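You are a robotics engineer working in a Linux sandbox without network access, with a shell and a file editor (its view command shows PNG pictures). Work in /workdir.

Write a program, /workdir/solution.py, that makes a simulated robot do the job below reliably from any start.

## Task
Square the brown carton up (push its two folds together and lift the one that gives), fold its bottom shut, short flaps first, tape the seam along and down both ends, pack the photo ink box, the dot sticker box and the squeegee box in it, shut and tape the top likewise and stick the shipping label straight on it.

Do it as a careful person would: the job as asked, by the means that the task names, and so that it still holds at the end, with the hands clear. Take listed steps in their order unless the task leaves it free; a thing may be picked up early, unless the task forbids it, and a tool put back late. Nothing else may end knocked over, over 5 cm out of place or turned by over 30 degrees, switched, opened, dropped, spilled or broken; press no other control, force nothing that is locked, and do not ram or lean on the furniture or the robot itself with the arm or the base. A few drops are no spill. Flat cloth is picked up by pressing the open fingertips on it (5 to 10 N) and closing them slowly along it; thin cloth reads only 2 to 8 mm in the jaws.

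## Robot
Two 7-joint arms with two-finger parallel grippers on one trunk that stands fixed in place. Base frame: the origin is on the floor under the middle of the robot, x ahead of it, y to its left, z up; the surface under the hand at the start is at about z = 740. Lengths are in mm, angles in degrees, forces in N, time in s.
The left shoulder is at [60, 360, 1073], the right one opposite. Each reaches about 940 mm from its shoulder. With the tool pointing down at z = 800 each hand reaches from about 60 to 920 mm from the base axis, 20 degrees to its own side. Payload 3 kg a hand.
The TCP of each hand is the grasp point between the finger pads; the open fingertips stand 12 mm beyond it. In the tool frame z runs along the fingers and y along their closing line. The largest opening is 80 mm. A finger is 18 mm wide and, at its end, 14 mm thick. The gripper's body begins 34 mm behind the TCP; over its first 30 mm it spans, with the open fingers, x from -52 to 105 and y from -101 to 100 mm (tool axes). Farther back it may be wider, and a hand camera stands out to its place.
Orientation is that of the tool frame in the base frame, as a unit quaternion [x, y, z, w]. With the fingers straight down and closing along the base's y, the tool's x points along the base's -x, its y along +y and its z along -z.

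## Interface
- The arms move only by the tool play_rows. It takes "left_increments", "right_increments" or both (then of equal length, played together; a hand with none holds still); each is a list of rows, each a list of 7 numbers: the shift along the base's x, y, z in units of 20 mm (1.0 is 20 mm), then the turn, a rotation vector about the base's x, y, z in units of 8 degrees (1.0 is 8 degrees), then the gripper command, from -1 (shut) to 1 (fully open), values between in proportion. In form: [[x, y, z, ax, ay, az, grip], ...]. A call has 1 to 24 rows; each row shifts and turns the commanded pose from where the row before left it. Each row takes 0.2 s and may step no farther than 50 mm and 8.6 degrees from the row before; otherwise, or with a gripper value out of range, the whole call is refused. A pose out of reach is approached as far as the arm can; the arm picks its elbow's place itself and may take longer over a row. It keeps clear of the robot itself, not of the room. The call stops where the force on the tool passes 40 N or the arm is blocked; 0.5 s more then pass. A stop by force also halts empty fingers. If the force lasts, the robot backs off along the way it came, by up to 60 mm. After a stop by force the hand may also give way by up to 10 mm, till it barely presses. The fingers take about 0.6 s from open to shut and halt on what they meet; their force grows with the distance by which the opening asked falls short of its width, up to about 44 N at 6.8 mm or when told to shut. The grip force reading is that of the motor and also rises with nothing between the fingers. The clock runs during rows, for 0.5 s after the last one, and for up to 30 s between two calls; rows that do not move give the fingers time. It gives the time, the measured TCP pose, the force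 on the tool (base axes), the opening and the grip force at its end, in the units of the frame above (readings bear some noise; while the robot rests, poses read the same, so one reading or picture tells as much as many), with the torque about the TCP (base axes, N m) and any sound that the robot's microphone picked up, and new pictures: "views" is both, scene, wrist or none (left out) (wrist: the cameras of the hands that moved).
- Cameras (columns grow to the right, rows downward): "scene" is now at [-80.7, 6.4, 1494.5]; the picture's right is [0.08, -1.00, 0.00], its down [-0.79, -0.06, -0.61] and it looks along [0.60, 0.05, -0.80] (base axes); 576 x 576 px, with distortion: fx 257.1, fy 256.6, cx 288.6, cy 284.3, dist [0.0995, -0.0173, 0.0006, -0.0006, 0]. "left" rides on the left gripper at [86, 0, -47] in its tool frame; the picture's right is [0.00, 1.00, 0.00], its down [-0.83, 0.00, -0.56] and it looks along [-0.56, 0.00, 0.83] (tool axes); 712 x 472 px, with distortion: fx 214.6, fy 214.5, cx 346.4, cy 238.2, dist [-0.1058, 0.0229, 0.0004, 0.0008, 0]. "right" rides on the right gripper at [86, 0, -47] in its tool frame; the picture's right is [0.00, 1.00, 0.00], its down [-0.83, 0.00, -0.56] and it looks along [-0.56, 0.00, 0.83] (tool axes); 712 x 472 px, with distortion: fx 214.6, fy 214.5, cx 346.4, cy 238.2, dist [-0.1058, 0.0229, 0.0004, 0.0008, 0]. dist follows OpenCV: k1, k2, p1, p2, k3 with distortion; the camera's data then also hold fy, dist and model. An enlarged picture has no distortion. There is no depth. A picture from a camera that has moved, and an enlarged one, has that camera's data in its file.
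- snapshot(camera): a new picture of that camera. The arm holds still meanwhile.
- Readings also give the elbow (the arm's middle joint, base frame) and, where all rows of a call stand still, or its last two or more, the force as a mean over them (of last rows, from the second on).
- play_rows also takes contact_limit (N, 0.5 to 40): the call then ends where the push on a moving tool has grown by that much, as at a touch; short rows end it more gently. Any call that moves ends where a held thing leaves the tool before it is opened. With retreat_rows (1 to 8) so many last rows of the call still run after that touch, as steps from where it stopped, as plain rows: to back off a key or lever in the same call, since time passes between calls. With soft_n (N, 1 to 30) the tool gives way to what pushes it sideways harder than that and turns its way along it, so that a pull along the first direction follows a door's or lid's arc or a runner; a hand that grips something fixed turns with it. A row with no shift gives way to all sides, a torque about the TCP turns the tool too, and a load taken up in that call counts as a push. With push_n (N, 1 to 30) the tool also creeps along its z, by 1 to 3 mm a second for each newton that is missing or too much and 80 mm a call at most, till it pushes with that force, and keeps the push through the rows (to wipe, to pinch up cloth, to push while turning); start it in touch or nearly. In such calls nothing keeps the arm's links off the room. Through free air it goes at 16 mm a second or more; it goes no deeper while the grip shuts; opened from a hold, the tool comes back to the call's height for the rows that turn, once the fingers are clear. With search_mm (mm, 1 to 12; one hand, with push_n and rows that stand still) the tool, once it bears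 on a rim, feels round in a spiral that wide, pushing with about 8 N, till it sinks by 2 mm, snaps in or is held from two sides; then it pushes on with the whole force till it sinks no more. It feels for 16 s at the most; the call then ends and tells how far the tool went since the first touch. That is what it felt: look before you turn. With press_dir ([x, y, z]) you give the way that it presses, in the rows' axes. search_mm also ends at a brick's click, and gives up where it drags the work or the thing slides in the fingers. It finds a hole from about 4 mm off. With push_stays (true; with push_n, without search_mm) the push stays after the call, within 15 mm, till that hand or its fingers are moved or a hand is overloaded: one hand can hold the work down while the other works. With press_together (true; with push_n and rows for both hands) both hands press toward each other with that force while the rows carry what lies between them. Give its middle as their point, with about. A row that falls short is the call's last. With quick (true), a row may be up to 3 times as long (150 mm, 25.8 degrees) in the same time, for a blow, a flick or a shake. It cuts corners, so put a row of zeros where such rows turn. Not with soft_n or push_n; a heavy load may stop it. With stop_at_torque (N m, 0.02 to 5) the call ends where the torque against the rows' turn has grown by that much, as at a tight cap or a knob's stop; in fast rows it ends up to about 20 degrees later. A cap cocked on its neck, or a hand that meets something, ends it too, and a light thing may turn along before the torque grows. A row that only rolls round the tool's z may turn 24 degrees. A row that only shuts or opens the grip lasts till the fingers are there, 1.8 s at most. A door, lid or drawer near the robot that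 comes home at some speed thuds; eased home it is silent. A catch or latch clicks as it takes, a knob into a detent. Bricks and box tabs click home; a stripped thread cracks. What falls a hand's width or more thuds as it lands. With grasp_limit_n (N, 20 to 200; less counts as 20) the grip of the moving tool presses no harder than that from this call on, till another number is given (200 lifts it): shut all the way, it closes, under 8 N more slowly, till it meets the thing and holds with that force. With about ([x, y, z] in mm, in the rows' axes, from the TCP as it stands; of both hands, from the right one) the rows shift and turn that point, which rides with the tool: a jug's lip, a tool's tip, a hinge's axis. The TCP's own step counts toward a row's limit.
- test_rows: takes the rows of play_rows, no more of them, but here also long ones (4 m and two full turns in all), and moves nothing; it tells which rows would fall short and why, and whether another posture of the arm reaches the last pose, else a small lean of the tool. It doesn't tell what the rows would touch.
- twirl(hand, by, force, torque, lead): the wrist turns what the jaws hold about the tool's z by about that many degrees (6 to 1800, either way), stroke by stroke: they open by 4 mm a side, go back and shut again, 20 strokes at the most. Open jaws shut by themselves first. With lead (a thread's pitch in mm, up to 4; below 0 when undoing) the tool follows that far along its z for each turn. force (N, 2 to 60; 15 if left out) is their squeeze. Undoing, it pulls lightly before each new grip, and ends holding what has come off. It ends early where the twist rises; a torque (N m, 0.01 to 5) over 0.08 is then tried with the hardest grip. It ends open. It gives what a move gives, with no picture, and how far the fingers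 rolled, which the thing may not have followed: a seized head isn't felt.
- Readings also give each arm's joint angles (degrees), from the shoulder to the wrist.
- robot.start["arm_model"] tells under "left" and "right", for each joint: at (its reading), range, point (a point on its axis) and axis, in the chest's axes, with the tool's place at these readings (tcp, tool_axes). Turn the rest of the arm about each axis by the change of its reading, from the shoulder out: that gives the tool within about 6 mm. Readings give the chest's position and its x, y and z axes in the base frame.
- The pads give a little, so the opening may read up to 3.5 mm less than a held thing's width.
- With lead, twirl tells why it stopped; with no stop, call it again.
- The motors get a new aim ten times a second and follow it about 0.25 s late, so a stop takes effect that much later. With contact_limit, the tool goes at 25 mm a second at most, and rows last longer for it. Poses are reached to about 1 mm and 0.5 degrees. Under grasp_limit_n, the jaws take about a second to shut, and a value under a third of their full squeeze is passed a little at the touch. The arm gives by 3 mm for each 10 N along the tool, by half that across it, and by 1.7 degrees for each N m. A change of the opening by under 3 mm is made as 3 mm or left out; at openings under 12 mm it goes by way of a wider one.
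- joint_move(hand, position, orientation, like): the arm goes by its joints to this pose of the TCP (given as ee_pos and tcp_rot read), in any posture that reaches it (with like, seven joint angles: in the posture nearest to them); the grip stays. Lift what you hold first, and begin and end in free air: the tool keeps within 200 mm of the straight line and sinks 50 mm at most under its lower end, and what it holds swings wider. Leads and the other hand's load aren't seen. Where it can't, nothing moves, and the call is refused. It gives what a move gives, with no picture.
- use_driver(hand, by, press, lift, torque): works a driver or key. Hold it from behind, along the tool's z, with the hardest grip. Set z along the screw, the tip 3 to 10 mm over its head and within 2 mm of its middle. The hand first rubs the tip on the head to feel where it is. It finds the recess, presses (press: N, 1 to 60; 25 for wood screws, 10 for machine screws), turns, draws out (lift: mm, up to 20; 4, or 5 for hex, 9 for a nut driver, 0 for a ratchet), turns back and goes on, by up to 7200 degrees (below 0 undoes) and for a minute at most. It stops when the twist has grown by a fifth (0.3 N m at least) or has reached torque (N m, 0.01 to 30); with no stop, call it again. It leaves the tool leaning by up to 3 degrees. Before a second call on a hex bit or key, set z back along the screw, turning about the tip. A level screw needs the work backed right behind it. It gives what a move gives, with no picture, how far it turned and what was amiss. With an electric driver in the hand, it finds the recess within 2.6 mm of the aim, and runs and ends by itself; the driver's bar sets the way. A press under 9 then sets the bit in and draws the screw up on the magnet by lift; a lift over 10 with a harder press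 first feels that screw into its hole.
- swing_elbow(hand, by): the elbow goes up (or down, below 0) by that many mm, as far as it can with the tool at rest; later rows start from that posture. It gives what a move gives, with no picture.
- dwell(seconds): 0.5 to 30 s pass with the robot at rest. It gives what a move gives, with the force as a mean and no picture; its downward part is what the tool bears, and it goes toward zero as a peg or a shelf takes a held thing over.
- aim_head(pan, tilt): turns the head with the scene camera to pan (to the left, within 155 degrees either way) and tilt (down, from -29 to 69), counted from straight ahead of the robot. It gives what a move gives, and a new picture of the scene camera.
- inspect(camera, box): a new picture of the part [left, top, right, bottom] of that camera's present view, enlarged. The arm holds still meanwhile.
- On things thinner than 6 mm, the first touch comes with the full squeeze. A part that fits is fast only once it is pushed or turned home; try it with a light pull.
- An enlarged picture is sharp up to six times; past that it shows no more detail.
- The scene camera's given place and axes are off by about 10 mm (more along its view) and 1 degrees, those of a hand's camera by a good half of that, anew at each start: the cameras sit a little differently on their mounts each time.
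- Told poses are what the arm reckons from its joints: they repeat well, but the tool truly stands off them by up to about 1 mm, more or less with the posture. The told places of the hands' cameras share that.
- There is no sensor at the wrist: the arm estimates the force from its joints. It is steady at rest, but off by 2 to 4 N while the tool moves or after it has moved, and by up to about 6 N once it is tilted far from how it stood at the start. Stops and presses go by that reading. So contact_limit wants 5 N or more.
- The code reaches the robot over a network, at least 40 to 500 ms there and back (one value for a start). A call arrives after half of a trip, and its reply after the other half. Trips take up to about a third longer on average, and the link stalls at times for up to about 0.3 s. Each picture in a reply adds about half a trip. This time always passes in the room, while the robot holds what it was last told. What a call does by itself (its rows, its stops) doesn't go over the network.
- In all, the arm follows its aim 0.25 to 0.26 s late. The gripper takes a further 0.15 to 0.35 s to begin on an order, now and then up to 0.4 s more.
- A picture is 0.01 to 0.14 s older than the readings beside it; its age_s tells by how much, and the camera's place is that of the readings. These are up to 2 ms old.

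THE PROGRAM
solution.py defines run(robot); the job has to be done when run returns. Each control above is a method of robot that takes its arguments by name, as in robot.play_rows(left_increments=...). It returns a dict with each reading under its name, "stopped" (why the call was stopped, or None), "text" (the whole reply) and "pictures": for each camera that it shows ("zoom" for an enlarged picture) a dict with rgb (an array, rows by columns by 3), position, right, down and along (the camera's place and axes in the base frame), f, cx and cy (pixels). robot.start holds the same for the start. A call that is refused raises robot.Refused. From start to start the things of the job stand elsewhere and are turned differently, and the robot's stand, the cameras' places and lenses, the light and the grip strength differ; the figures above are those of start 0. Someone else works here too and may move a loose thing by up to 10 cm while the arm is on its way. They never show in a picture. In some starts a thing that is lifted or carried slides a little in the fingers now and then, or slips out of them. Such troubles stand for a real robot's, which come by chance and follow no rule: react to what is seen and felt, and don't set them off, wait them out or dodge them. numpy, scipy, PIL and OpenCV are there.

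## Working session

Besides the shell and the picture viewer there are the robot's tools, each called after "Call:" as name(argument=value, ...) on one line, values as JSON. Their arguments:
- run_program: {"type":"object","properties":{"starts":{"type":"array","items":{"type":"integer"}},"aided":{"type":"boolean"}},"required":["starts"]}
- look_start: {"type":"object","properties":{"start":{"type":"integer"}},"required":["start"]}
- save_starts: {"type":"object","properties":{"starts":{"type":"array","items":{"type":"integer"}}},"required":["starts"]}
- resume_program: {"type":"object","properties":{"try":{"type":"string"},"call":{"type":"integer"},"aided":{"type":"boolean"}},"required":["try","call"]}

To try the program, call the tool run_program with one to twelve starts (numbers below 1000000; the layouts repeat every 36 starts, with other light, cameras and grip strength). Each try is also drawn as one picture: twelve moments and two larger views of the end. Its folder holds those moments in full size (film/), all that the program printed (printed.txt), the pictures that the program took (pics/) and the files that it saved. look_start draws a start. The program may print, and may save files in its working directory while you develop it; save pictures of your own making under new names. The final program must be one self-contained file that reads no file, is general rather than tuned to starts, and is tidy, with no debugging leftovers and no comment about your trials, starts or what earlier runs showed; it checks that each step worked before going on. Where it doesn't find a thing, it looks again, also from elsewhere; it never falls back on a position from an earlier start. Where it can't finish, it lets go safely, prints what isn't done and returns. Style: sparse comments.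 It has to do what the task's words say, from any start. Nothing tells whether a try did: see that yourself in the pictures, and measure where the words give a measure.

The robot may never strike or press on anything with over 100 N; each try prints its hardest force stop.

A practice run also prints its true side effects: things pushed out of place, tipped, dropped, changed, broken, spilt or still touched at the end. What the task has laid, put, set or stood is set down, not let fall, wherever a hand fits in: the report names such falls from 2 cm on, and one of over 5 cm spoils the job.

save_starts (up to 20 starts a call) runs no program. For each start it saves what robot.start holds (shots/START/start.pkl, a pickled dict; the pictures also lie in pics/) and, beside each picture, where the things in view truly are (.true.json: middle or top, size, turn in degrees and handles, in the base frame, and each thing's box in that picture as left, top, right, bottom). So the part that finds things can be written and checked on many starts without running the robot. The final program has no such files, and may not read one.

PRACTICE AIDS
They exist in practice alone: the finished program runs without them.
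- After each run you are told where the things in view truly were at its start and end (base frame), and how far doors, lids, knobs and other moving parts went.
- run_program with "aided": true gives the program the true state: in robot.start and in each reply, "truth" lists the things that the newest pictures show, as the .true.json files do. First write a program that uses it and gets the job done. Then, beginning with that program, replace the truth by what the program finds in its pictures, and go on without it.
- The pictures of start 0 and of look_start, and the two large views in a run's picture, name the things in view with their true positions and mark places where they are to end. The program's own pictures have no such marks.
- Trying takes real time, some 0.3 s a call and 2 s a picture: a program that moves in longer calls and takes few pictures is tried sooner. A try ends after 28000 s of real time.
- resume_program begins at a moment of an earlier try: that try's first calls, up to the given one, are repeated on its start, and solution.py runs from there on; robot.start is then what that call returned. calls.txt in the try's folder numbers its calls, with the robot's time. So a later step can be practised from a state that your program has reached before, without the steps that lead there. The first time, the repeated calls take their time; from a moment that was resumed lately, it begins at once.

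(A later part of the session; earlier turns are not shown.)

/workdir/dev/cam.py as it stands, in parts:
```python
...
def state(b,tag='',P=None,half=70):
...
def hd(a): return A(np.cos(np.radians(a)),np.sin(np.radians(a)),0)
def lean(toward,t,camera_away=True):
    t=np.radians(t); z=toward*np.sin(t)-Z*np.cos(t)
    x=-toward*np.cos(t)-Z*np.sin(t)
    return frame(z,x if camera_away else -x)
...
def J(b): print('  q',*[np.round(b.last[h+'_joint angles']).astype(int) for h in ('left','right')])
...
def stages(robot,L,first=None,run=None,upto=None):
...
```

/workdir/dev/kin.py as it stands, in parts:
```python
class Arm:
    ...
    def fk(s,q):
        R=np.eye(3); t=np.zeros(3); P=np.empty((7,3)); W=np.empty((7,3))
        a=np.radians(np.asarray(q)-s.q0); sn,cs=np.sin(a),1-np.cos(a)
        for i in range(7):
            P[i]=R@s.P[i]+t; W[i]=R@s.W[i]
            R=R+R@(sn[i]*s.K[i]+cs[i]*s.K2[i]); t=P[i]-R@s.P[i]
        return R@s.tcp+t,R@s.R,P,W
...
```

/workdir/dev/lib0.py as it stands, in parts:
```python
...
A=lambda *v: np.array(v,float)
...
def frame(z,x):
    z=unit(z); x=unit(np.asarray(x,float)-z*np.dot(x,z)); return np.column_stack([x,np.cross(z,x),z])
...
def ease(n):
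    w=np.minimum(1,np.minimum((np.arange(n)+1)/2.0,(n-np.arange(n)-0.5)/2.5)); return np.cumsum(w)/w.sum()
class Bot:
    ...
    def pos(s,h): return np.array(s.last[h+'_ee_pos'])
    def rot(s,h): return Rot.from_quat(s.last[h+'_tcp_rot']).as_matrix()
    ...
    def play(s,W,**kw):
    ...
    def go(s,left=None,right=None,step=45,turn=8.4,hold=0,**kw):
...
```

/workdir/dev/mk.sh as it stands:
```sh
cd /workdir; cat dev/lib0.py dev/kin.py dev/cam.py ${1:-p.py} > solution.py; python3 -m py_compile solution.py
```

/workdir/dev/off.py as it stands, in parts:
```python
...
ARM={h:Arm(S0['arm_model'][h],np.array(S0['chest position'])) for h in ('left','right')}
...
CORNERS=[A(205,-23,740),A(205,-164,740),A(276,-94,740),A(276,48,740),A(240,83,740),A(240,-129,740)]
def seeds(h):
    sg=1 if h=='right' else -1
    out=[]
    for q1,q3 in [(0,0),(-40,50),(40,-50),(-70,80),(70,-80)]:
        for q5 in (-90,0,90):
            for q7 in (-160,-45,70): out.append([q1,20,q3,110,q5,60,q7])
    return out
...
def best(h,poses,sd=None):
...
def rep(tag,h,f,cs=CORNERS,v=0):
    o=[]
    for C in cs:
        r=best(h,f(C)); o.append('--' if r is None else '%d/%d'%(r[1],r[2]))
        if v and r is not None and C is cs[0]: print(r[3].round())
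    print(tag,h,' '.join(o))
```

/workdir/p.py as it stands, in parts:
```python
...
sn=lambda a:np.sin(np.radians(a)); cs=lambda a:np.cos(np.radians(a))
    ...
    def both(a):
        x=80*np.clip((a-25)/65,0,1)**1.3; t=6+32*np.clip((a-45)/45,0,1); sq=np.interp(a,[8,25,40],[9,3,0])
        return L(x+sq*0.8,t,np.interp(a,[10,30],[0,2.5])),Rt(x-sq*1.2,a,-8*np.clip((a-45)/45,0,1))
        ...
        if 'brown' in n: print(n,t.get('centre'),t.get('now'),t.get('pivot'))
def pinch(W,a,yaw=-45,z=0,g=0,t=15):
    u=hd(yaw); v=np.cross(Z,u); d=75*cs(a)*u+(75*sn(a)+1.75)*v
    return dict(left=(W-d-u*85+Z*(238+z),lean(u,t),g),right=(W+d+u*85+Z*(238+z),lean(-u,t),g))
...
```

Call:
resume_program(try="017_start1", call=26, aided=true)

```text
start 1: the program ran to its end; ended at 60 s after 6 calls; force stops 1, the hardest at 40 N; side effects: order right bottom is still touched; picture: runs/018_start1/film.png
truly, at the start (base frame, mm): brown carton middle [562.0, -244.0, 742.0], turned -45.0 degrees; photo ink box middle [346.0, -192.0, 761.0], turned -134.0 degrees; brown carton inside top [531.0, -275.0, 818.0], turned -45.0 degrees; dot sticker box middle [436.0, -50.0, 759.0], turned -100.0 degrees; squeegee box middle [716.0, -85.0, 752.0], turned 94.0 degrees; shipping label middle [548.0, 11.0, 815.0], turned -45.0 degrees; label feeder middle [566.0, 29.0, 777.0], turned -45.0 degrees; brown carton back bottom flap middle [605.0, -413.0, 751.0], turned to 0.0 degrees (shut 90.0, open 0.0); brown carton front bottom flap middle [499.0, -307.0, 742.0], turned to 0.0 degrees (shut 90.0, open 0.0); brown carton left bottom flap middle [481.0, -283.0, 748.0], turned to 0.0 degrees (shut 90.0, open 0.0); brown carton left top flap middle [601.0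, -163.0, 748.0], turned to 0.0 degrees (shut 90.0, open 0.0); brown carton back wall middle [668.0, -350.0, 751.0], turned to 178.0 degrees (shut 90.0, open 0.0); brown carton front top flap middle [625.0, -181.0, 742.0], turned to 0.0 degrees (shut 90.0, open 0.0); light switch rocker middle [872.0, 165.0, 1193.0], turned to 7.0 degrees (shut -7.0, open 7.0); brown carton left wall middle [541.0, -223.0, 748.0], turned to 2.0 degrees (shut 90.0, open 0.0); carton leaflet middle [915.0, -40.0, 873.0], turned -45.0 degrees
truly, at the end (base frame, mm): brown carton middle [517.0, -356.0, 867.0], turned -44.0 degrees; photo ink box middle [346.0, -192.0, 761.0], turned -134.0 degrees; brown carton inside top [570.0, -301.0, 911.0], turned -44.0 degrees; dot sticker box middle [436.0, -50.0, 759.0], turned -100.0 degrees; squeegee box middle [716.0, -85.0, 752.0], turned 94.0 degrees; shipping label middle [548.0, 11.0, 815.0], turned -45.0 degrees; brown carton left bottom flap middle [518.0, -275.0, 951.0], turned to 0.0 degrees (shut 90.0, open 0.0); brown carton right bottom flap middle [668.0, -426.0, 951.0], turned to -0.1 degrees (shut 90.0, open 0.0); brown carton back bottom flap middle [670.0, -345.0, 955.0], turned to -1.1 degrees (shut 90.0, open 0.0); brown carton front bottom flap middle [517.0, -356.0, 955.0], turned to 0.1 degrees (shut 90.0, open 0.0); brown carton left wall middle [518.0, -275.0, 866.0], turned to 47.5 degrees (shut 90.0, open 0.0); brown carton right wall middle [668.0, -426.0, 866.0], turned to 47.5 degrees (shut 90.0, open 0.0); brown carton back wall middle [669.0, -345.0, 866.0], turned to 132.5 degrees (shut 90.0, open 0.0); brown carton left top flap middle [518.0, -275.0, 782.0], turned to 0.0 degrees (shut 90.0, open 0.0);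 brown carton front top flap middle [517.0, -355.0, 778.0], turned to 1.2 degrees (shut 90.0, open 0.0); brown carton right top flap middle [668.0, -426.0, 782.0], turned to -0.0 degrees (shut 90.0, open 0.0)
truly, parts that move: brown carton back bottom flap turns from 90 (shut) to 0 (open) degrees: 0 at the start, -2.1 to 1.3 on the way, -1.1 at the end; brown carton front bottom flap turns from 90 (shut) to 0 (open) degrees: 0 at the start, 0 to 0.1 on the way, 0.1 at the end; brown carton left bottom flap turns from 90 (shut) to 0 (open) degrees: 0 at the start, 0 to 0 on the way, 0 at the end; brown carton left top flap turns from 90 (shut) to 0 (open) degrees: 0 at the start, 0 to 0 on the way, 0 at the end; brown carton back wall turns from 90 (shut) to 0 (open) degrees: 178 at the start, 79.2 to 178 on the way, 132.5 at the end; brown carton front top flap turns from 90 (shut) to 0 (open) degrees: 0 at the start, 0 to 1.5 on the way, 1.2 at the end; light switch rocker turns from -7 (shut) to 7 (open) degrees: 7 at the start, 7 to 7 on the way, 7 at the end; brown carton left wall turns from 90 (shut) to 0 (open) degrees: 2 at the start, 2 to 100.8 on the way, 47.5 at the end
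free [517.0, -354.0, 866.0] -45.0 90 kbf0 ktf0 kw132 fbf0 lbf0 ltf0 lw47 rbf0 rtf0 rw47
  q [ 43  34  21  82 -19  52  24] [ -31   36   35   78   -9   83 -132]
t59.1 l [455.4, -286.3, 977.8] F[ 0  1 -1] w60 | r [732.9, -398.3, 1000.8] F[-1  0  5] w60 stopped in row 4 (right hand): the force on the tool passed its limit 
ABORT stop ['b.go(**pinch(W,a,g=60),step=25)']
  q [ 43  37  20  86 -21  46  26] [ -30   38   34   79  -12   80 -132]
abort [517.0, -356.0, 866.0] -44.0 90 kbf-1 ktf0 kw132 fbf0 ftf1 lbf0 ltf0 lw47 rbf0
```

```bash
cd /workdir; python3 - <<'EOF'
s=open('p.py').read()
j=s.index('def pinch(')
new='''def pinch(W,a,yaw=-45,z=0,g=0,t=18,e=62):
    u=hd(yaw); v=np.cross(Z,u); d=75*cs(a)*u+(75*sn(a)+1.75)*v
    return dict(left=(W-d-u*e+Z*(240+z),lean(u,t),g),right=(W+d+u*e+Z*(240+z),lean(-u,t),g))
def shear(b,W,a0,a1,**k):
    w=[pinch(W,a,**k) for a in a0+(a1-a0)*ease(int(abs(a1-a0)/7)+3)]
    b.play({h:[x[h] for x in w] for h in ('left','right')})
def grab(b,S):
    W=S['W']; b.quiet=True
    b.go(right=(None,None,50),hold=2)
    b.go(right=(b.pos('right')+Z*70,))
    T=state(b,'free',W+Z*100); a=T['brown carton left wall']['now']
    b.go(**pinch(W,a,z=55,g=26)); J(b)
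    b.go(**pinch(W,a,g=26),step=25)
    b.go(**pinch(W,a),hold=2); S['a']=a
    state(b,'pinched',W+Z*100)
def law(b,S):
    W=S['W']; a=S['a']
    for a1,wait in [(90,0),(115,0),(115,25),(135,0)]:
        if a1>120:
            shear(b,W,a,95); a=95
            for h in ('left','right'):
                b.go(**{h:pinch(W,a,g=16)[h]},hold=2); b.go(**{h:pinch(W,a,g=16,e=86)[h]},step=12); b.go(**{h:pinch(W,a,e=86)[h]},hold=2)
        e=86 if a1>120 else 62
        b.quiet=False
        shear(b,W,a,a1,e=e)
        b.quiet=True
        if wait: b.r.dwell(seconds=wait)
        state(b,'at %d'%a1,W+Z*100)
        a=a1-55
        shear(b,W,a1,a,e=e)
        b.go(**pinch(W,a,g=24,e=e),hold=6)
        T=state(b,'free',W+Z*100); a=T['brown carton left wall']['now']
        b.go(**pinch(W,a,g=24,e=e))
        b.go(**pinch(W,a,e=e),hold=2)
    S['a']=a
def run(robot):
    stages(robot,[drag,opening,stand,grab,law],first='stand',run='017_start1')
'''
open('p.py','w').write(s[:j]+new)
s=open('dev/cam.py').read()
s=s.replace("'%s%d'%","'%s%.0f'%")
open('dev/cam.py','w').write(s)
EOF
sh dev/mk.sh
```

```text
(no output)
```

Call:
resume_program(try="017_start1", call=26, aided=true)

```text
start 1: the program ran to its end; ended at 77 s after 16 calls; force stops 0; side effects: order back bottom is still touched; order front bottom is still touched; picture: runs/019_start1/film.png
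truly, at the start (base frame, mm): brown carton middle [562.0, -244.0, 742.0], turned -45.0 degrees; photo ink box middle [346.0, -192.0, 761.0], turned -134.0 degrees; brown carton inside top [531.0, -275.0, 818.0], turned -45.0 degrees; dot sticker box middle [436.0, -50.0, 759.0], turned -100.0 degrees; squeegee box middle [716.0, -85.0, 752.0], turned 94.0 degrees; shipping label middle [548.0, 11.0, 815.0], turned -45.0 degrees; label feeder middle [566.0, 29.0, 777.0], turned -45.0 degrees; brown carton back bottom flap middle [605.0, -413.0, 751.0], turned to 0.0 degrees (shut 90.0, open 0.0); brown carton front bottom flap middle [499.0, -307.0, 742.0], turned to 0.0 degrees (shut 90.0, open 0.0); brown carton left bottom flap middle [481.0, -283.0, 748.0], turned to 0.0 degrees (shut 90.0, open 0.0); brown carton left top flap middle [601.0, -163.0, 748.0], turned to 0.0 degrees (shut 90.0, open 0.0); brown carton back wall middle [668.0, -350.0, 751.0], turned to 178.0 degrees (shut 90.0, open 0.0); brown carton front top flap middle [625.0, -181.0, 742.0], turned to 0.0 degrees (shut 90.0, open 0.0); light switch rocker middle [872.0, 165.0, 1193.0], turned to 7.0 degrees (shut -7.0, open 7.0); brown carton left wall middle [541.0, -223.0, 748.0], turned to 2.0 degrees (shut 90.0, open 0.0); carton leaflet middle [915.0, -40.0, 873.0], turned -45.0 degrees
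truly, at the end (base frame, mm): brown carton middle [562.0, -413.0, 866.0], turned -45.0 degrees; photo ink box middle [346.0, -192.0, 761.0], turned -134.0 degrees; dot sticker box middle [436.0, -50.0, 759.0], turned -100.0 degrees; squeegee box middle [716.0, -85.0, 752.0], turned 94.0 degrees; shipping label middle [548.0, 11.0, 815.0], turned -45.0 degrees; brown carton back bottom flap middle [624.0, -273.0, 955.0], turned to 0.5 degrees (shut 90.0, open 0.0); brown carton front bottom flap middle [563.0, -413.0, 955.0], turned to 0.6 degrees (shut 90.0, open 0.0); brown carton left bottom flap middle [517.0, -267.0, 951.0], turned to -1.4 degrees (shut 90.0, open 0.0); brown carton right bottom flap middle [669.0, -418.0, 951.0], turned to -0.0 degrees (shut 90.0, open 0.0); brown carton back wall middle [625.0, -273.0, 866.0], turned to 68.4 degrees (shut 90.0, open 0.0); brown carton left wall middle [518.0, -268.0, 866.0], turned to 111.6 degrees (shut 90.0, open 0.0); brown carton right wall middle [669.0, -418.0, 867.0], turned to 111.6 degrees (shut 90.0, open 0.0); brown carton back top flap middle [624.0, -273.0, 778.0], turned to 1.0 degrees (shut 90.0, open 0.0); brown carton front top flap middle [562.0, -413.0, 778.0], turned to -0.3 degrees (shut 90.0, open 0.0); brown carton left top flap middle [518.0, -267.0, 782.0], turned to -0.3 degrees (shut 90.0, open 0.0); brown carton right top flap middle [669.0, -418.0, 782.0], turned to -0.0 degrees (shut 90.0, open 0.0)
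truly, parts that move: brown carton back bottom flap turns from 90 (shut) to 0 (open) degrees: 0 at the start, -0.2 to 0.5 on the way, 0.5 at the end; brown carton front bottom flap turns from 90 (shut) to 0 (open) degrees: 0 at the start, 0 to 0.6 on the way, 0.6 at the end; brown carton left bottom flap turns from 90 (shut) to 0 (open) degrees: 0 at the start, -1.8 to 0.3 on the way, -1.4 at the end; brown carton left top flap turns from 90 (shut) to 0 (open) degrees: 0 at the start, -0.3 to 0 on the way, -0.3 at the end; brown carton back wall turns from 90 (shut) to 0 (open) degrees: 178 at the start, 68.4 to 178 on the way, 68.4 at the end; brown carton front top flap turns from 90 (shut) to 0 (open) degrees: 0 at the start, -1.4 to 1.5 on the way, -0.3 at the end; light switch rocker turns from -7 (shut) to 7 (open) degrees: 7 at the start, 7 to 7 on the way, 7 at the end; brown carton left wall turns from 90 (shut) to 0 (open) degrees: 2 at the start, 2 to 111.6 on the way, 111.6 at the end
free [517.0, -354.0, 866.0] -45.0 90 kbf0 ktf-0 kw133 fbf0 lbf0 ltf0 lw47 rbf-0 rtf-0 rw47
  q [ 44  37  20  78 -20  51  24] [ -32   34   36   80   -6   84 -132]
pinched [520.0, -348.0, 866.0] -45.0 90 kbf-0 ktf1 kw133 fbf0 ftf1 lbf0 ltf-0 lw47 rbf-0 rtf-0 rw47
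== grab call 33 real 23
t63.6 l [494.8, -351.2, 981.6] F[-4  4  4] w3 | r [692.2, -331.8, 979.9] F[2 0 0] w3 
at 90 [541.0, -398.0, 866.0] -45.0 90 kbf0 ktf1 kw90 fbf0 ftf1 lbf0 ltf-0 lw90 rbf-0 rw90
free [517.0, -329.0, 868.0] -50.0 91 kbf0 kw143 fbf0 ftf-1 lbf-2 ltf-0 lw37 rbf-0 rtf-0 rw37
  REACH left  row 13 (row 13: the arm would meet the other arm; short by 5.0 mm and 0.0 degrees)
ABORT reach ['shear(b,W,a,a1,e=e)']
  q [ 52  64  16  36 -20  64  19] [ -25   25   29  100    1   69 -132]
abort [562.0, -413.0, 866.0] -45.0 90 kbf0 ktf1 kw68 fbf1 ftf-0 lbf-1 ltf-0 lw112 rbf-0 rw112
```

```bash
cd /workdir; tail -3 runs/019_start1/calls.txt; python3 - <<'EOF'
s=open('p.py').read()
j=s.index('def law(')
new='''def law(b,S):
    W=S['W']; b.quiet=True
    b.cmd={h:(b.pos(h),b.rot(h)) for h in b.cmd}; b.grip={'left':0,'right':0}
    shear(b,W,111,72)
    b.go(**pinch(W,72,g=50),hold=3)
    b.go(**pinch(W,72,g=50,z=60))
    for k in range(3):
        T=state(b,'free',W+Z*100); print(T['brown carton left wall']['now']); b.r.dwell(seconds=8)
    a=T['brown carton left wall']['now']; yaw=T['brown carton']['yaw']
    W=(A(*T['brown carton']['centre'])+A(*T['brown carton back wall']['centre']))/2; W[2]=740
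    b.go(**pinch(W,a,yaw,g=26,z=50)); b.go(**pinch(W,a,yaw,g=26),step=25); b.go(**pinch(W,a,yaw),hold=2)
    shear(b,W,a,90,yaw=yaw)
    b.r.dwell(seconds=30)
    shear(b,W,90,72,yaw=yaw)
    b.go(**pinch(W,72,yaw,g=50),hold=3)
    b.go(**pinch(W,72,yaw,g=50,z=60))
    T=state(b,'free',W+Z*100); print(T['brown carton left wall']['now'])
def run(robot):
    stages(robot,[drag,opening,stand,grab,law],first='grab',run='019_start1')
'''
open('p.py','w').write(s[:j]+new)
EOF
sh dev/mk.sh
```

```text
40 72.7 s play_rows
41 76.4 s play_rows
42 76.8 s inspect
```

Call:
resume_program(try="019_start1", call=41, aided=true)

```text
start 1: the program ran to its end; ended at 154 s after 18 calls; force stops 0; side effects: none; picture: runs/020_start1/film.png
truly, at the start (base frame, mm): brown carton middle [562.0, -244.0, 742.0], turned -45.0 degrees; photo ink box middle [346.0, -192.0, 761.0], turned -134.0 degrees; brown carton inside top [531.0, -275.0, 818.0], turned -45.0 degrees; dot sticker box middle [436.0, -50.0, 759.0], turned -100.0 degrees; squeegee box middle [716.0, -85.0, 752.0], turned 94.0 degrees; shipping label middle [548.0, 11.0, 815.0], turned -45.0 degrees; label feeder middle [566.0, 29.0, 777.0], turned -45.0 degrees; brown carton back bottom flap middle [605.0, -413.0, 751.0], turned to 0.0 degrees (shut 90.0, open 0.0); brown carton front bottom flap middle [499.0, -307.0, 742.0], turned to 0.0 degrees (shut 90.0, open 0.0); brown carton left bottom flap middle [481.0, -283.0, 748.0], turned to 0.0 degrees (shut 90.0, open 0.0); brown carton left top flap middle [601.0, -163.0, 748.0], turned to 0.0 degrees (shut 90.0, open 0.0); brown carton back wall middle [668.0, -350.0, 751.0], turned to 178.0 degrees (shut 90.0, open 0.0); brown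 carton front top flap middle [625.0, -181.0, 742.0], turned to 0.0 degrees (shut 90.0, open 0.0); light switch rocker middle [872.0, 165.0, 1193.0], turned to 7.0 degrees (shut -7.0, open 7.0); brown carton left wall middle [541.0, -223.0, 748.0], turned to 2.0 degrees (shut 90.0, open 0.0); carton leaflet middle [915.0, -40.0, 873.0], turned -45.0 degrees
truly, at the end (base frame, mm): brown carton middle [530.0, -379.0, 866.0], turned -45.0 degrees; photo ink box middle [346.0, -192.0, 761.0], turned -134.0 degrees; brown carton inside top [584.0, -325.0, 911.0], turned -45.0 degrees; dot sticker box middle [436.0, -50.0, 759.0], turned -100.0 degrees; squeegee box middle [716.0, -85.0, 752.0], turned 94.0 degrees; shipping label middle [548.0, 11.0, 815.0], turned -45.0 degrees; brown carton front bottom flap middle [530.0, -379.0, 955.0], turned to 0.3 degrees (shut 90.0, open 0.0); brown carton back bottom flap middle [667.0, -310.0, 955.0], turned to 0.3 degrees (shut 90.0, open 0.0); brown carton right bottom flap middle [674.0, -420.0, 951.0], turned to -0.0 degrees (shut 90.0, open 0.0); brown carton left bottom flap middle [523.0, -268.0, 951.0], turned to -1.4 degrees (shut 90.0, open 0.0); brown carton back wall middle [667.0, -310.0, 866.0], turned to 108.8 degrees (shut 90.0, open 0.0); brown carton left wall middle [523.0, -269.0, 866.0], turned to 71.2 degrees (shut 90.0, open 0.0); brown carton right wall middle [674.0, -420.0, 866.0], turned to 71.2 degrees (shut 90.0, open 0.0); brown carton front top flap middle [530.0, -379.0, 778.0], turned to -0.0 degrees (shut 90.0, open 0.0); brown carton left top flap middle [523.0, -268.0, 782.0], turned to -0.3 degrees (shut 90.0, open 0.0); brown carton back top flap middle [667.0, -310.0, 778.0], turned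 to 0.9 degrees (shut 90.0, open 0.0)
truly, parts that move: brown carton back bottom flap turns from 90 (shut) to 0 (open) degrees: 0 at the start, -0.2 to 0.5 on the way, 0.3 at the end; brown carton front bottom flap turns from 90 (shut) to 0 (open) degrees: 0 at the start, 0 to 0.6 on the way, 0.3 at the end; brown carton left bottom flap turns from 90 (shut) to 0 (open) degrees: 0 at the start, -1.8 to 0.3 on the way, -1.4 at the end; brown carton left top flap turns from 90 (shut) to 0 (open) degrees: 0 at the start, -0.3 to 0 on the way, -0.3 at the end; brown carton back wall turns from 90 (shut) to 0 (open) degrees: 178 at the start, 68.4 to 178 on the way, 108.8 at the end; brown carton front top flap turns from 90 (shut) to 0 (open) degrees: 0 at the start, -1.4 to 1.5 on the way, -0 at the end; light switch rocker turns from -7 (shut) to 7 (open) degrees: 7 at the start, 7 to 7 on the way, 7 at the end; brown carton left wall turns from 90 (shut) to 0 (open) degrees: 2 at the start, 2 to 111.6 on the way, 71.2 at the end
free [529.0, -379.0, 866.0] -45.0 90 kbf0 ktf1 kw108 fbf0 ftf-0 lbf-1 ltf-0 lw72 rbf-0 rw72
71.7
free [529.0, -379.0, 866.0] -45.0 90 kbf0 ktf1 kw108 fbf0 ftf-0 lbf-1 ltf-0 lw72 rbf-0 rw72
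71.7
free [529.0, -379.0, 866.0] -45.0 90 kbf0 ktf1 kw108 fbf0 ftf-0 lbf-1 ltf-0 lw72 rbf-0 rw72
71.7
free [530.0, -379.0, 866.0] -45.0 90 kbf0 ktf1 kw109 fbf0 ftf-0 lbf-1 ltf-0 lw71 rbf-0 rw71
71.2
== law call 51 real 177
```

```bash
cd /workdir; python3 - <<'EOF'
s=open('p.py').read()
j=s.index('def law(')
new='''def where(T):
    W=(A(*T['brown carton']['centre'])+A(*T['brown carton back wall']['centre']))/2; W[2]=740
    return W,T['brown carton left wall']['now'],T['brown carton']['yaw']
def law(b,S):
    W=S['W']; b.quiet=True
    b.cmd={h:(b.pos(h),b.rot(h)) for h in b.cmd}; b.grip={'left':0,'right':0}
    b.go(**pinch(W,110,g=60),hold=3)
    b.go(**pinch(W,110,g=60,z=60))
    W,a,yaw=where(state(b,'free from 111',W+Z*100))
    for a1 in (90,100,75,90):
        b.go(**pinch(W,a,yaw,g=26,z=50)); b.go(**pinch(W,a,yaw,g=26),step=25); b.go(**pinch(W,a,yaw),hold=2)
        shear(b,W,a,a1,yaw=yaw)
        b.go(**pinch(W,a1,yaw,g=50),hold=3)
        b.go(**pinch(W,a1,yaw,g=50,z=60))
        W,a,yaw=where(state(b,'free from %d'%a1,W+Z*100))
def run(robot):
    stages(robot,[drag,opening,stand,grab,law],first='grab',run='019_start1')
'''
open('p.py','w').write(s[:j]+new)
EOF
sh dev/mk.sh
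```

```text
(no output)
```

Call:
resume_program(try="019_start1", call=41, aided=true)

```text
start 1: the program ran to its end; ended at 80 s after 3 calls; force stops 0; side effects: none; picture: runs/021_start1/film.png
truly, at the start (base frame, mm): brown carton middle [562.0, -244.0, 742.0], turned -45.0 degrees; photo ink box middle [346.0, -192.0, 761.0], turned -134.0 degrees; brown carton inside top [531.0, -275.0, 818.0], turned -45.0 degrees; dot sticker box middle [436.0, -50.0, 759.0], turned -100.0 degrees; squeegee box middle [716.0, -85.0, 752.0], turned 94.0 degrees; shipping label middle [548.0, 11.0, 815.0], turned -45.0 degrees; label feeder middle [566.0, 29.0, 777.0], turned -45.0 degrees; brown carton back bottom flap middle [605.0, -413.0, 751.0], turned to 0.0 degrees (shut 90.0, open 0.0); brown carton front bottom flap middle [499.0, -307.0, 742.0], turned to 0.0 degrees (shut 90.0, open 0.0); brown carton left bottom flap middle [481.0, -283.0, 748.0], turned to 0.0 degrees (shut 90.0, open 0.0); brown carton left top flap middle [601.0, -163.0, 748.0], turned to 0.0 degrees (shut 90.0, open 0.0); brown carton back wall middle [668.0, -350.0, 751.0], turned to 178.0 degrees (shut 90.0, open 0.0); brown carton front top flap middle [625.0, -181.0, 742.0], turned to 0.0 degrees (shut 90.0, open 0.0); light switch rocker middle [872.0, 165.0, 1193.0], turned to 7.0 degrees (shut -7.0, open 7.0); brown carton left wall middle [541.0, -223.0, 748.0], turned to 2.0 degrees (shut 90.0, open 0.0); carton leaflet middle [915.0, -40.0, 873.0], turned -45.0 degrees
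truly, at the end (base frame, mm): brown carton middle [547.0, -394.0, 866.0], turned -32.0 degrees; photo ink box middle [346.0, -192.0, 761.0], turned -134.0 degrees; brown carton inside top [587.0, -329.0, 911.0], turned -32.0 degrees; dot sticker box middle [436.0, -50.0, 759.0], turned -100.0 degrees; squeegee box middle [716.0, -85.0, 752.0], turned 94.0 degrees; shipping label middle [548.0, 11.0, 815.0], turned -45.0 degrees; brown carton back bottom flap middle [664.0, -295.0, 955.0], turned to 0.6 degrees (shut 90.0, open 0.0); brown carton front bottom flap middle [547.0, -394.0, 955.0], turned to 0.3 degrees (shut 90.0, open 0.0); brown carton left bottom flap middle [514.0, -287.0, 951.0], turned to -1.4 degrees (shut 90.0, open 0.0); brown carton right bottom flap middle [696.0, -401.0, 951.0], turned to -0.0 degrees (shut 90.0, open 0.0); brown carton back wall middle [664.0, -295.0, 866.0], turned to 108.6 degrees (shut 90.0, open 0.0); brown carton left wall middle [515.0, -287.0, 866.0], turned to 71.4 degrees (shut 90.0, open 0.0); brown carton right wall middle [696.0, -401.0, 866.0], turned to 71.4 degrees (shut 90.0, open 0.0); brown carton front top flap middle [546.0, -394.0, 778.0], turned to -0.4 degrees (shut 90.0, open 0.0); brown carton back top flap middle [664.0, -295.0, 778.0], turned to 1.0 degrees (shut 90.0, open 0.0); brown carton left top flap middle [515.0, -287.0, 782.0], turned to -0.3 degrees (shut 90.0, open 0.0)
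truly, parts that move: brown carton back bottom flap turns from 90 (shut) to 0 (open) degrees: 0 at the start, 0 to 0.6 on the way, 0.6 at the end; brown carton front bottom flap turns from 90 (shut) to 0 (open) degrees: 0 at the start, 0 to 0.6 on the way, 0.3 at the end; brown carton left bottom flap turns from 90 (shut) to 0 (open) degrees: 0 at the start, -1.4 to 0 on the way, -1.4 at the end; brown carton left top flap turns from 90 (shut) to 0 (open) degrees: 0 at the start, -0.3 to 0 on the way, -0.3 at the end; brown carton back wall turns from 90 (shut) to 0 (open) degrees: 178 at the start, 68.4 to 178 on the way, 108.6 at the end; brown carton front top flap turns from 90 (shut) to 0 (open) degrees: 0 at the start, -0.4 to 0 on the way, -0.4 at the end; light switch rocker turns from -7 (shut) to 7 (open) degrees: 7 at the start, 7 to 7 on the way, 7 at the end; brown carton left wall turns from 90 (shut) to 0 (open) degrees: 2 at the start, 2 to 111.6 on the way, 71.4 at the end
  REACH left  row 1 (row 1: the arm would meet the other arm; short by 4.0 mm and 0.0 degrees)
ABORT reach ['b.go(**pinch(W,110,g=60,z=60))']
  q [ 53  65  16  34 -20  65  19] [ -25   25   30   97    2   73 -132]
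abort [547.0, -394.0, 866.0] -32.0 90 kbf1 ktf1 kw109 fbf0 ftf-0 lbf-1 ltf-0 lw71 rbf-0 rtf-0 rw71
```

```bash
cd /workdir; tail -3 runs/021_start1/calls.txt; python3 - <<'EOF'
s=open('p.py').read()
j=s.index('def law(')
new='''def law(b,S):
    W=S['W']; b.quiet=True
    b.cmd={h:(b.pos(h),b.rot(h)) for h in b.cmd}; b.grip={'left':60,'right':60}
    b.go(right=(b.pos('right')+U*30+Z*60,),left=(b.pos('left')-U*30+Z*60,))
    W,a,yaw=where(state(b,'free from 111',W+Z*100))
    W1=S['O']+U*350+V*150; k=dict(e=82,t=24)
    for a1,wait in ((90,0),(90,20),(111,0),(128,0)):
        b.go(**pinch(W,a,yaw,g=22,z=50,**k)); b.go(**pinch(W,a,yaw,g=22,**k),step=25); b.go(**pinch(W,a,yaw,**k),hold=2)
        b.go(**pinch(W1,a,-45,z=4,**k),step=15,turn=4); W=W1; yaw=-45
        shear(b,W,a,a1,yaw=yaw,**k)
        if wait: b.r.dwell(seconds=wait)
        state(b,'at',W+Z*100)
        if a1>100: shear(b,W,a1,a1-20,yaw=yaw,**k); a1-=20
        b.go(**pinch(W,a1,yaw,g=50,**k),hold=3)
        b.go(**pinch(W,a1,yaw,g=50,z=60,e=100,t=24))
        W,a,yaw=where(state(b,'free',W+Z*100))
def run(robot):
    stages(robot,[drag,opening,stand,grab,law],first='grab',run='019_start1')
'''
open('p.py','w').write(s[:j]+new)
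EOF
sh dev/mk.sh
```

```text
42 78.6 s play_rows
43 79.5 s play_rows
44 79.8 s inspect
```

Call:
resume_program(try="021_start1", call=44, aided=true)

```text
start 1: the program ran to its end; ended at 159 s after 41 calls; force stops 0; side effects: none; picture: runs/022_start1/film.png
truly, at the start (base frame, mm): brown carton middle [562.0, -244.0, 742.0], turned -45.0 degrees; photo ink box middle [346.0, -192.0, 761.0], turned -134.0 degrees; brown carton inside top [531.0, -275.0, 818.0], turned -45.0 degrees; dot sticker box middle [436.0, -50.0, 759.0], turned -100.0 degrees; squeegee box middle [716.0, -85.0, 752.0], turned 94.0 degrees; shipping label middle [548.0, 11.0, 815.0], turned -45.0 degrees; label feeder middle [566.0, 29.0, 777.0], turned -45.0 degrees; brown carton back bottom flap middle [605.0, -413.0, 751.0], turned to 0.0 degrees (shut 90.0, open 0.0); brown carton front bottom flap middle [499.0, -307.0, 742.0], turned to 0.0 degrees (shut 90.0, open 0.0); brown carton left bottom flap middle [481.0, -283.0, 748.0], turned to 0.0 degrees (shut 90.0, open 0.0); brown carton left top flap middle [601.0, -163.0, 748.0], turned to 0.0 degrees (shut 90.0, open 0.0); brown carton back wall middle [668.0, -350.0, 751.0], turned to 178.0 degrees (shut 90.0, open 0.0); brown carton front top flap middle [625.0, -181.0, 742.0], turned to 0.0 degrees (shut 90.0, open 0.0); light switch rocker middle [872.0, 165.0, 1193.0], turned to 7.0 degrees (shut -7.0, open 7.0); brown carton left wall middle [541.0, -223.0, 748.0], turned to 2.0 degrees (shut 90.0, open 0.0); carton leaflet middle [915.0, -40.0, 873.0], turned -45.0 degrees
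truly, at the end (base frame, mm): brown carton middle [477.0, -338.0, 866.0], turned -45.0 degrees; photo ink box middle [346.0, -192.0, 761.0], turned -134.0 degrees; brown carton inside top [532.0, -284.0, 911.0], turned -45.0 degrees; dot sticker box middle [436.0, -50.0, 759.0], turned -100.0 degrees; squeegee box middle [716.0, -85.0, 752.0], turned 94.0 degrees; shipping label middle [548.0, 11.0, 815.0], turned -45.0 degrees; brown carton front bottom flap middle [478.0, -338.0, 955.0], turned to 0.6 degrees (shut 90.0, open 0.0); brown carton right bottom flap middle [612.0, -365.0, 951.0], turned to -0.9 degrees (shut 90.0, open 0.0); brown carton left bottom flap middle [460.0, -212.0, 951.0], turned to -1.4 degrees (shut 90.0, open 0.0); brown carton back bottom flap middle [595.0, -239.0, 955.0], turned to -0.2 degrees (shut 90.0, open 0.0); brown carton right wall middle [612.0, -364.0, 866.0], turned to 84.9 degrees (shut 90.0, open 0.0); brown carton left wall middle [461.0, -213.0, 866.0], turned to 84.9 degrees (shut 90.0, open 0.0); brown carton back wall middle [595.0, -239.0, 866.0], turned to 95.1 degrees (shut 90.0, open 0.0); brown carton front top flap middle [478.0, -338.0, 778.0], turned to 0.9 degrees (shut 90.0, open 0.0); brown carton right top flap middle [612.0, -364.0, 782.0], turned to -0.0 degrees (shut 90.0, open 0.0); brown carton left top flap middle [461.0, -213.0, 782.0], turned to -0.3 degrees (shut 90.0, open 0.0)
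truly, parts that move: brown carton back bottom flap turns from 90 (shut) to 0 (open) degrees: 0 at the start, -0.4 to 0.6 on the way, -0.2 at the end; brown carton front bottom flap turns from 90 (shut) to 0 (open) degrees: 0 at the start, -0.2 to 0.7 on the way, 0.6 at the end; brown carton left bottom flap turns from 90 (shut) to 0 (open) degrees: 0 at the start, -1.4 to 0 on the way, -1.4 at the end; brown carton left top flap turns from 90 (shut) to 0 (open) degrees: 0 at the start, -0.3 to 0 on the way, -0.3 at the end; brown carton back wall turns from 90 (shut) to 0 (open) degrees: 178 at the start, 52.8 to 178 on the way, 95.1 at the end; brown carton front top flap turns from 90 (shut) to 0 (open) degrees: 0 at the start, -0.4 to 0.9 on the way, 0.9 at the end; light switch rocker turns from -7 (shut) to 7 (open) degrees: 7 at the start, 7 to 7 on the way, 7 at the end; brown carton left wall turns from 90 (shut) to 0 (open) degrees: 2 at the start, 2 to 127.2 on the way, 84.9 at the end
free from 111 [547.0, -394.0, 866.0] -32.0 90 kbf1 ktf1 kw109 fbf0 ftf-0 lbf-1 ltf-0 lw71 rbf-0 rtf-0 rw71
at [504.0, -359.0, 866.0] -45.0 90 kbf0 ktf1 kw92 fbf0 ftf0 lbf-1 ltf-0 lw88 rbf-0 rtf-0 rw88
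free [483.0, -334.0, 866.0] -41.0 90 kbf0 kw110 fbf0 ftf0 lbf-1 ltf-0 lw70 rbf-0 rtf-0 rw70
at [504.0, -359.0, 866.0] -45.0 90 kbf-0 ktf1 kw91 fbf0 ftf0 lbf-1 ltf-0 lw89 rbf-0 rtf-0 rw89
free [490.0, -343.0, 866.0] -39.0 90 kbf-0 ktf1 kw109 fbf0 ftf0 lbf-1 ltf-0 lw71 rbf-0 rtf-0 rw71
at [526.0, -375.0, 867.0] -45.0 90 kbf0 ktf1 kw70 fbf1 ftf0 lbf-1 ltf-0 lw110 rbf-0 rtf-0 rw110
free [504.0, -357.0, 866.0] -45.0 90 kbf0 ktf1 kw108 fbf0 ftf0 lbf-1 ltf-0 lw72 rbf-0 rtf-0 rw72
at [547.0, -382.0, 866.0] -45.0 90 kbf0 ktf-0 kw53 fbf1 ftf-0 lbf-1 ltf-0 lw127 rbf-1 rtf-0 rw127
free [477.0, -338.0, 866.0] -45.0 90 kbf-0 ktf0 kw95 fbf1 ftf1 lbf-1 ltf-0 lw85 rbf-1 rtf-0 rw85
== law call 74 real 134
```

```bash
cd /workdir
cat > /tmp/a.py <<'EOF'
exec(open('/workdir/dev/off.py').read())
def gunpose(P,s,psi,gx,lam):
    x=-cs(psi)*s-sn(psi)*Z; y=-sn(psi)*s+cs(psi)*Z; z=np.cross(x,y)
    o=P-235*x+33*y
    return o+gx*x, frame(-z*cs(lam)+x*sn(lam),-x)
sn=lambda a:np.sin(np.radians(a)); cs=lambda a:np.cos(np.radians(a))
for lam in (15,30):
  for yaw in (-45,-30,-15,0):
    for H in (180,108):
        def f(O):
            W=O+U*380+V*150; s=-hd(yaw)
            return [gunpose(W+s*a+Z*(H+z),s,psi,35,lam) for a,z,psi in [(-135,-55,115),(-115,12,110),(0,12,80),(105,12,40),(122,-55,30),(150,-55,85)]]
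        rep('lam%d yaw%d H%d'%(lam,yaw,H),'right',f,v=0)
EOF
time python3 /tmp/a.py
```

```text
lam15 yaw-45 H180 right -- -- -- -- -- --
lam15 yaw-45 H108 right -- -- -- -- -- --
lam15 yaw-30 H180 right -- -- 7/1211 -- -- 1/1174
lam15 yaw-30 H108 right -- 2/1083 10/1178 -- -- 6/1147
lam15 yaw-15 H180 right 1/1147 -- -- -- 6/1194 --
lam15 yaw-15 H108 right 5/1109 -- -- -- 4/1161 --
lam15 yaw0 H180 right -- -- -- -- -- --
lam15 yaw0 H108 right -- -- -- -- -- --
lam30 yaw-45 H180 right 10/1059 -- 6/1047 -- 12/1087 5/1041
lam30 yaw-45 H108 right 2/1006 -- -- 3/1017 7/1034 --
lam30 yaw-30 H180 right -- -- -- -- 7/1049 --
lam30 yaw-30 H108 right -- -- -- -- -- --
lam30 yaw-15 H180 right -- -- -- -- -- --
lam30 yaw-15 H108 right -- -- -- -- -- --
lam30 yaw0 H180 right -- -- -- -- -- --
lam30 yaw0 H108 right -- -- -- -- -- --
real	1m26.084s
user	1m25.362s
sys	0m0.092s
```

```bash
which gcc cc g++ clang tcc rustc go; python3 -c "import numba" ; cd /workdir; cat > /tmp/a.py <<'EOF'
exec(open('/workdir/dev/off.py').read())
print(ARM['right'].lim.T)
sn=lambda a:np.sin(np.radians(a)); cs=lambda a:np.cos(np.radians(a))
def gunpose(P,s,psi,gx,lam):
    x=-cs(psi)*s-sn(psi)*Z; y=-sn(psi)*s+cs(psi)*Z; z=np.cross(x,y)
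    o=P-235*x+33*y
    return o+gx*x, frame(-z*cs(lam)+x*sn(lam),-x)
O=CORNERS[0]; W=O+U*380+V*150; s=-hd(-15); H=180
for a,z,psi in [(-135,-55,115),(-115,12,110),(0,12,80),(105,12,40),(122,-55,30),(150,-55,85)]:
    p=gunpose(W+s*a+Z*(H+z),s,psi,35,30); r=best('right',[p]); print(p[0],p[1][:,2],r and r[1:])
a=ARM['right']; print(a.fk(np.zeros(7))[2],a.fk(np.zeros(7))[3],a.fk(np.zeros(7))[0])
EOF
python3 /tmp/a.py
```

```text
[[-164.  -99. -164.    6. -164.  -33. -209.]
 [ 164.   99.  164.  174.  164.  179.  119.]]
[ 820.7 -250.2 1032.3] [ 0.   0.9 -0.5] (np.float64(24.75820108032636), np.float64(1209.504896165583), array([[ 14.2,  52.9, -34.7,  63.2,  87.7,  95.9,  94.2]]))
[ 786.9 -241.1 1108.7] [ 0.1  0.9 -0.5] (np.float64(27.993541147873714), np.float64(1270.9266086222765), array([[ 24.3,  41.4, -43.7,  75.6,  86.9,  96. ,  91. ]]))
[ 577.6 -185.1 1134.7] [ 0.3  0.8 -0.5] (np.float64(39.972182406096266), np.float64(1398.939897115449), array([[ -6.8, -12. ,  13.2, 134. ,  77.7,  54.9,  57.9]]))
[ 350.8 -124.3 1085.8] [ 0.6  0.7 -0.3] (np.float64(5.6860252373699325), np.float64(1348.0496326803268), array([[ 39.8, -47.3,   2.8, 168.3, 141. ,  15.6, -17.1]]))
[ 310.6 -113.5  993.6] [ 0.6  0.7 -0.2] None
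[ 449.8 -150.8 1067.1] [ 0.3  0.8 -0.5] (np.float64(17.410285497165432), np.float64(1392.5488900367288), array([[  9.6, -26.4,   6.7, 156.6,  86.9,  48.5,  55.1]]))
[[  60.1 -360.  1073.1]
 [  60.1 -360.  1073.1]
 [  60.1 -360.  1389.1]
 [ 142.6 -360.  1389.1]
 [  60.1 -360.  1773.2]
 [  60.1 -360.  1773.2]
 [ -27.9 -360.  1880.2]] [[ 0.  0.  1.]
 [ 0.  1.  0.]
 [-0.  0.  1.]
 [ 0.  1. -0.]
 [-0.  0.  1.]
 [-0.  1. -0.]
 [-0.  0.  1.]] [ -27.9 -360.  1980.2]which: no gcc in (/usr/local/sbin:/usr/local/bin:/usr/sbin:/usr/bin:/sbin:/bin)
which: no cc in (/usr/local/sbin:/usr/local/bin:/usr/sbin:/usr/bin:/sbin:/bin)
which: no g++ in (/usr/local/sbin:/usr/local/bin:/usr/sbin:/usr/bin:/sbin:/bin)
which: no clang in (/usr/local/sbin:/usr/local/bin:/usr/sbin:/usr/bin:/sbin:/bin)
which: no tcc in (/usr/local/sbin:/usr/local/bin:/usr/sbin:/usr/bin:/sbin:/bin)
which: no rustc in (/usr/local/sbin:/usr/local/bin:/usr/sbin:/usr/bin:/sbin:/bin)
which: no go in (/usr/local/sbin:/usr/local/bin:/usr/sbin:/usr/bin:/sbin:/bin)
Traceback (most recent call last):
  File "<string>", line 1, in <module>
    import numba
ModuleNotFoundError: No module named 'numba'
```

```bash
cd /workdir; cat > dev/bik.py <<'EOF'
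exec(open('/workdir/dev/off.py').read())
sn=lambda a:np.sin(np.radians(a)); cs=lambda a:np.cos(np.radians(a))
def bfk(a,q):
    n=len(q); R=np.tile(np.eye(3),(n,1,1)); t=np.zeros((n,3)); P=np.empty((n,7,3)); W=np.empty((n,7,3))
    an=np.radians(q-a.q0); s_,c_=np.sin(an),1-np.cos(an)
    for i in range(7):
        P[:,i]=R@a.P[i]+t; W[:,i]=R@a.W[i]
        R=R+R@(s_[:,i,None,None]*a.K[i]+c_[:,i,None,None]*a.K2[i]); t=P[:,i]-R@a.P[i]
    return R@a.tcp+t,R@a.R,P,W
def bik(a,p,R,q,it,center=0.15):
    mid=a.lim.mean(1); half=(a.lim[:,1]-a.lim[:,0])/2
    for k in range(it+1):
        p1,R1,P,W=bfk(a,q)
        e=np.concatenate([(p-p1)/300,Rot.from_matrix(R@R1.transpose(0,2,1)).as_rotvec()],1)
        if k==it: break
        Jt=np.concatenate([np.cross(W,p1[:,None]-P)/300,W],2); J=Jt.transpose(0,2,1)
        x=(q-mid)/half; w=1/(1+150*np.clip(abs(x)-0.85,0,1))
        n=-center*x**5*(k<it-2)
        Jw=Jt*w[:,:,None]
        y=np.linalg.solve(J@Jw+1e-3*np.eye(6),(e-(J@n[...,None])[...,0])[...,None])
        dq=(Jw@y)[...,0]+n
        dq*=np.minimum(1,0.4/(abs(dq).max(1,keepdims=True)+1e-9))
        q=np.clip(q+np.degrees(dq),a.lim[:,0]+1,a.lim[:,1]-1)
    return q,300*np.linalg.norm(e,axis=1),P
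def scan(tag,h,f,cs_=CORNERS,v=0,sd=None):
    a=ARM[h]; S=np.array(sd if sd is not None else seeds(h),float); m=len(S)
    paths=[f(C) for C in cs_]; K=len(paths[0])
    pp=lambda i:(np.repeat([x[i][0] for x in paths],m,0),np.repeat([x[i][1] for x in paths],m,0))
    q=np.tile(S,(len(cs_),1)); p,R=pp(0); q,err,P=bik(a,p,R,q,40)
    mg=np.minimum(q-a.lim[:,0],a.lim[:,1]-q).min(1); el=P[:,3,2]; Q=[q]
    for i in range(1,K):
        p1,R1=pp(i); rv=Rot.from_matrix(R1@R.transpose(0,2,1)).as_rotvec()
        n=int(max(np.linalg.norm(p1-p,axis=1).max()/70,np.linalg.norm(rv,axis=1).max()/0.3))+1
        for k in range(1,n+1):
            q,e,P=bik(a,p+(p1-p)*k/n,Rot.from_rotvec(rv*k/n).as_matrix()@R,q,7)
            err=np.maximum(err,e); mg=np.minimum(mg,np.minimum(q-a.lim[:,0],a.lim[:,1]-q).min(1)); el=np.minimum(el,P[:,3,2])
        p,R=p1,R1; Q.append(q)
    sc=np.where(err<6,np.minimum(mg,25)+np.minimum(el-1150,0)*0.1+el*0.005,-1e3).reshape(-1,m); o=[]
    for c in range(len(cs_)):
        j=c*m+sc[c].argmax(); o.append('--' if sc[c].max()<-500 else '%d/%d'%(mg[j],el[j]))
        if v and c<v and sc[c].max()>-500: print(np.array([x[j] for x in Q]).round().astype(int))
    print(tag,h[0],' '.join(o),flush=True)
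def gunpose(P,s,psi,gx,lam):
    x=-cs(psi)*s-sn(psi)*Z; y=-sn(psi)*s+cs(psi)*Z; z=np.cross(x,y)
    o=P-235*x+33*y
    return o+gx*x, frame(-z*cs(lam)+x*sn(lam),-x)
EOF
cat > /tmp/a.py <<'EOF'
exec(open('/workdir/dev/bik.py').read())
for lam in (10,30):
  for yaw in (-120,-105,-90,-75,-60,-45,-30,-15):
    for H in (180,108):
        def f(O):
            W=O+U*380+V*150; s=-hd(yaw)
            return [gunpose(W+s*a+Z*(H+z),s,psi,35,lam) for a,z,psi in [(-135,-55,115),(-115,12,110),(0,12,80),(105,12,40),(122,-55,32),(150,-55,85)]]
        scan('lam%d yaw%d H%d'%(lam,yaw,H),'right',f)
EOF
time python3 /tmp/a.py
```

```text
lam10 yaw-120 H180 r -- -- 7/1206 -- -- --
lam10 yaw-120 H108 r -- -- 6/1152 -- -- --
lam10 yaw-105 H180 r -- -- -- 5/1170 12/1169 --
lam10 yaw-105 H108 r -- -- -- 3/1124 9/1125 --
lam10 yaw-90 H180 r -- 6/1047 8/1079 -- -- 7/1064
lam10 yaw-90 H108 r -- -- -- -- -- --
lam10 yaw-75 H180 r 6/1045 2/1107 5/1074 4/1043 3/1080 3/1081
lam10 yaw-75 H108 r -- -- -- -- -- --
lam10 yaw-60 H180 r 1/1106 -- -- -- 5/1066 --
lam10 yaw-60 H108 r -- -- -- -- -- --
lam10 yaw-45 H180 r -- -- -- -- -- --
lam10 yaw-45 H108 r -- -- -- -- -- --
lam10 yaw-30 H180 r -- -- 5/1209 -- -- 3/1141
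lam10 yaw-30 H108 r 1/1205 2/1056 5/1178 -- -- 1/1106
lam10 yaw-15 H180 r 3/1116 -- 1/1074 9/1132 9/1196 --
lam10 yaw-15 H108 r -- -- -- 11/1088 10/1157 --
lam30 yaw-120 H180 r 8/1120 12/1206 18/1116 -- -- 14/1200
lam30 yaw-120 H108 r 4/1079 10/1084 9/1065 -- -- 8/1108
lam30 yaw-105 H180 r 16/1205 24/1193 25/1202 -- -- 28/1194
lam30 yaw-105 H108 r 10/1086 15/1091 13/1086 -- -- 13/1084
lam30 yaw-90 H180 r 29/1195 25/1243 35/1218 26/1203 24/1193 26/1233
lam30 yaw-90 H108 r 14/1088 25/1169 24/1135 14/1088 13/1088 28/1154
lam30 yaw-75 H180 r 28/1228 19/1122 25/1149 24/1232 38/1216 22/1137
lam30 yaw-75 H108 r 30/1165 17/1098 9/1191 28/1152 23/1131 12/1106
lam30 yaw-60 H180 r 16/1155 12/1072 15/1088 22/1134 26/1153 13/1078
lam30 yaw-60 H108 r 18/1091 5/1044 7/1054 10/1097 23/1126 4/1018
lam30 yaw-45 H180 r 10/1065 4/1035 5/1046 8/1072 6/1100 5/1041
lam30 yaw-45 H108 r 4/1043 -- -- 5/1045 8/1057 --
lam30 yaw-30 H180 r 2/1039 -- -- 2/1052 6/1049 --
lam30 yaw-30 H108 r -- -- -- -- -- --
lam30 yaw-15 H180 r -- -- -- -- -- --
lam30 yaw-15 H108 r -- -- -- -- -- --
real	0m15.857s
user	0m15.824s
sys	0m0.072s
```

```bash
cd /workdir; python3 - <<'EOF'
s=open('p.py').read()
j=s.index('def law(')
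new='''def both(b,w,**k): return b.play({h:[x[h] for x in w] for h in ('left','right')},**k)
def square(b,S):
    W=S['W']; a=S['a']; b.quiet=True; yaw=-75
    W1=S['O']+U*350+V*155
    both(b,[pinch(W+(W1-W)*k,a+(92-a)*k,-45+(yaw+45)*k,z=4*min(1,4*k,4-4*k)) for k in ease(14)]); W=S['W']=W1
    k=dict(e=86,t=27)
    for h in ('left','right'):
        b.go(**{h:pinch(W,92,yaw,g=16)[h]}); b.go(**{h:pinch(W,92,yaw,g=16,**k)[h]},step=12); b.go(**{h:pinch(W,92,yaw,**k)[h]},hold=2)
    shear(b,W,92,134,yaw=yaw,**k); J(b)
    state(b,'over',W+Z*100)
    shear(b,W,134,92,yaw=yaw,**k)
    b.go(**pinch(W,92,yaw,g=40,**k),hold=2)
    b.go(**pinch(W,92,yaw,g=40,z=60,e=100,t=27))
    S['W'],S['a'],S['yaw']=where(state(b,'free',W+Z*100)); S['H']=173.5
def short(b,S):
    W,s,H=S['W'],hd(S['yaw']),S['H']; b.quiet=True
    def pose(x,z):
        o={}
        for h,d in (('left',s),('right',-s)):
            zt=d*sn(25)-Z*cs(25); up=d*cs(25)+Z*sn(25)
            R=frame(zt,hd(S['yaw']-90))
            o[h]=(W+d*(x-105)+Z*(H+z)-40*up-12*zt,R,80)
        return o
    b.go(**pose(-30,130)); J(b)
    b.go(**pose(-25,58))
    path=[(-16,58),(-4,56),(8,52),(20,45),(30,35),(36,22),(38,8),(36,-4),(32,-13),(28,-19),(25,-22)]
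    b.quiet=False
    both(b,[pose(*p) for p in path]); J(b)
    state(b,'deep',W+Z*150)
    both(b,[pose(*p) for p in [(25,-15),(25,0),(25,20),(20,50),(10,90),(0,110)]])
    S['W'],S['a'],S['yaw']=where(state(b,'short',W+Z*150))
def long(b,S):
    W,s,H=S['W'],hd(S['yaw']),S['H']+3.5; w=np.cross(Z,s); b.quiet=True
    def pose(x,z,e=42):
        o={}
        for h,d,n in (('left',s,-w),('right',-s,w)):
            R=lean(d,28)
            o[h]=(W-d*e+n*(75-x)+Z*(H+z+4.2)-12*R[:,2],R,0)
        return o
    b.go(**pose(-30,130)); J(b)
    b.go(**pose(-28,58))
    path=[(-18,58),(-5,58),(8,56),(20,51),(31,43),(41,32),(48,20),(52,10),(54,5)]
    b.quiet=False
    both(b,[pose(*p) for p in path]); J(b)
    state(b,'long',W+Z*150)
    b.go(left=pose(75,4,85)['left'],step=15)
    b.go(left=pose(75,0,85)['left'],right=pose(54,100,70)['right'])
    state(b,'held',W+Z*150)
def run(robot):
    stages(robot,[drag,opening,stand,grab,square,short,long],first='grab',run='019_start1')
'''
open('p.py','w').write(s[:j]+new)
EOF
sh dev/mk.sh
```

```text
(no output)
```

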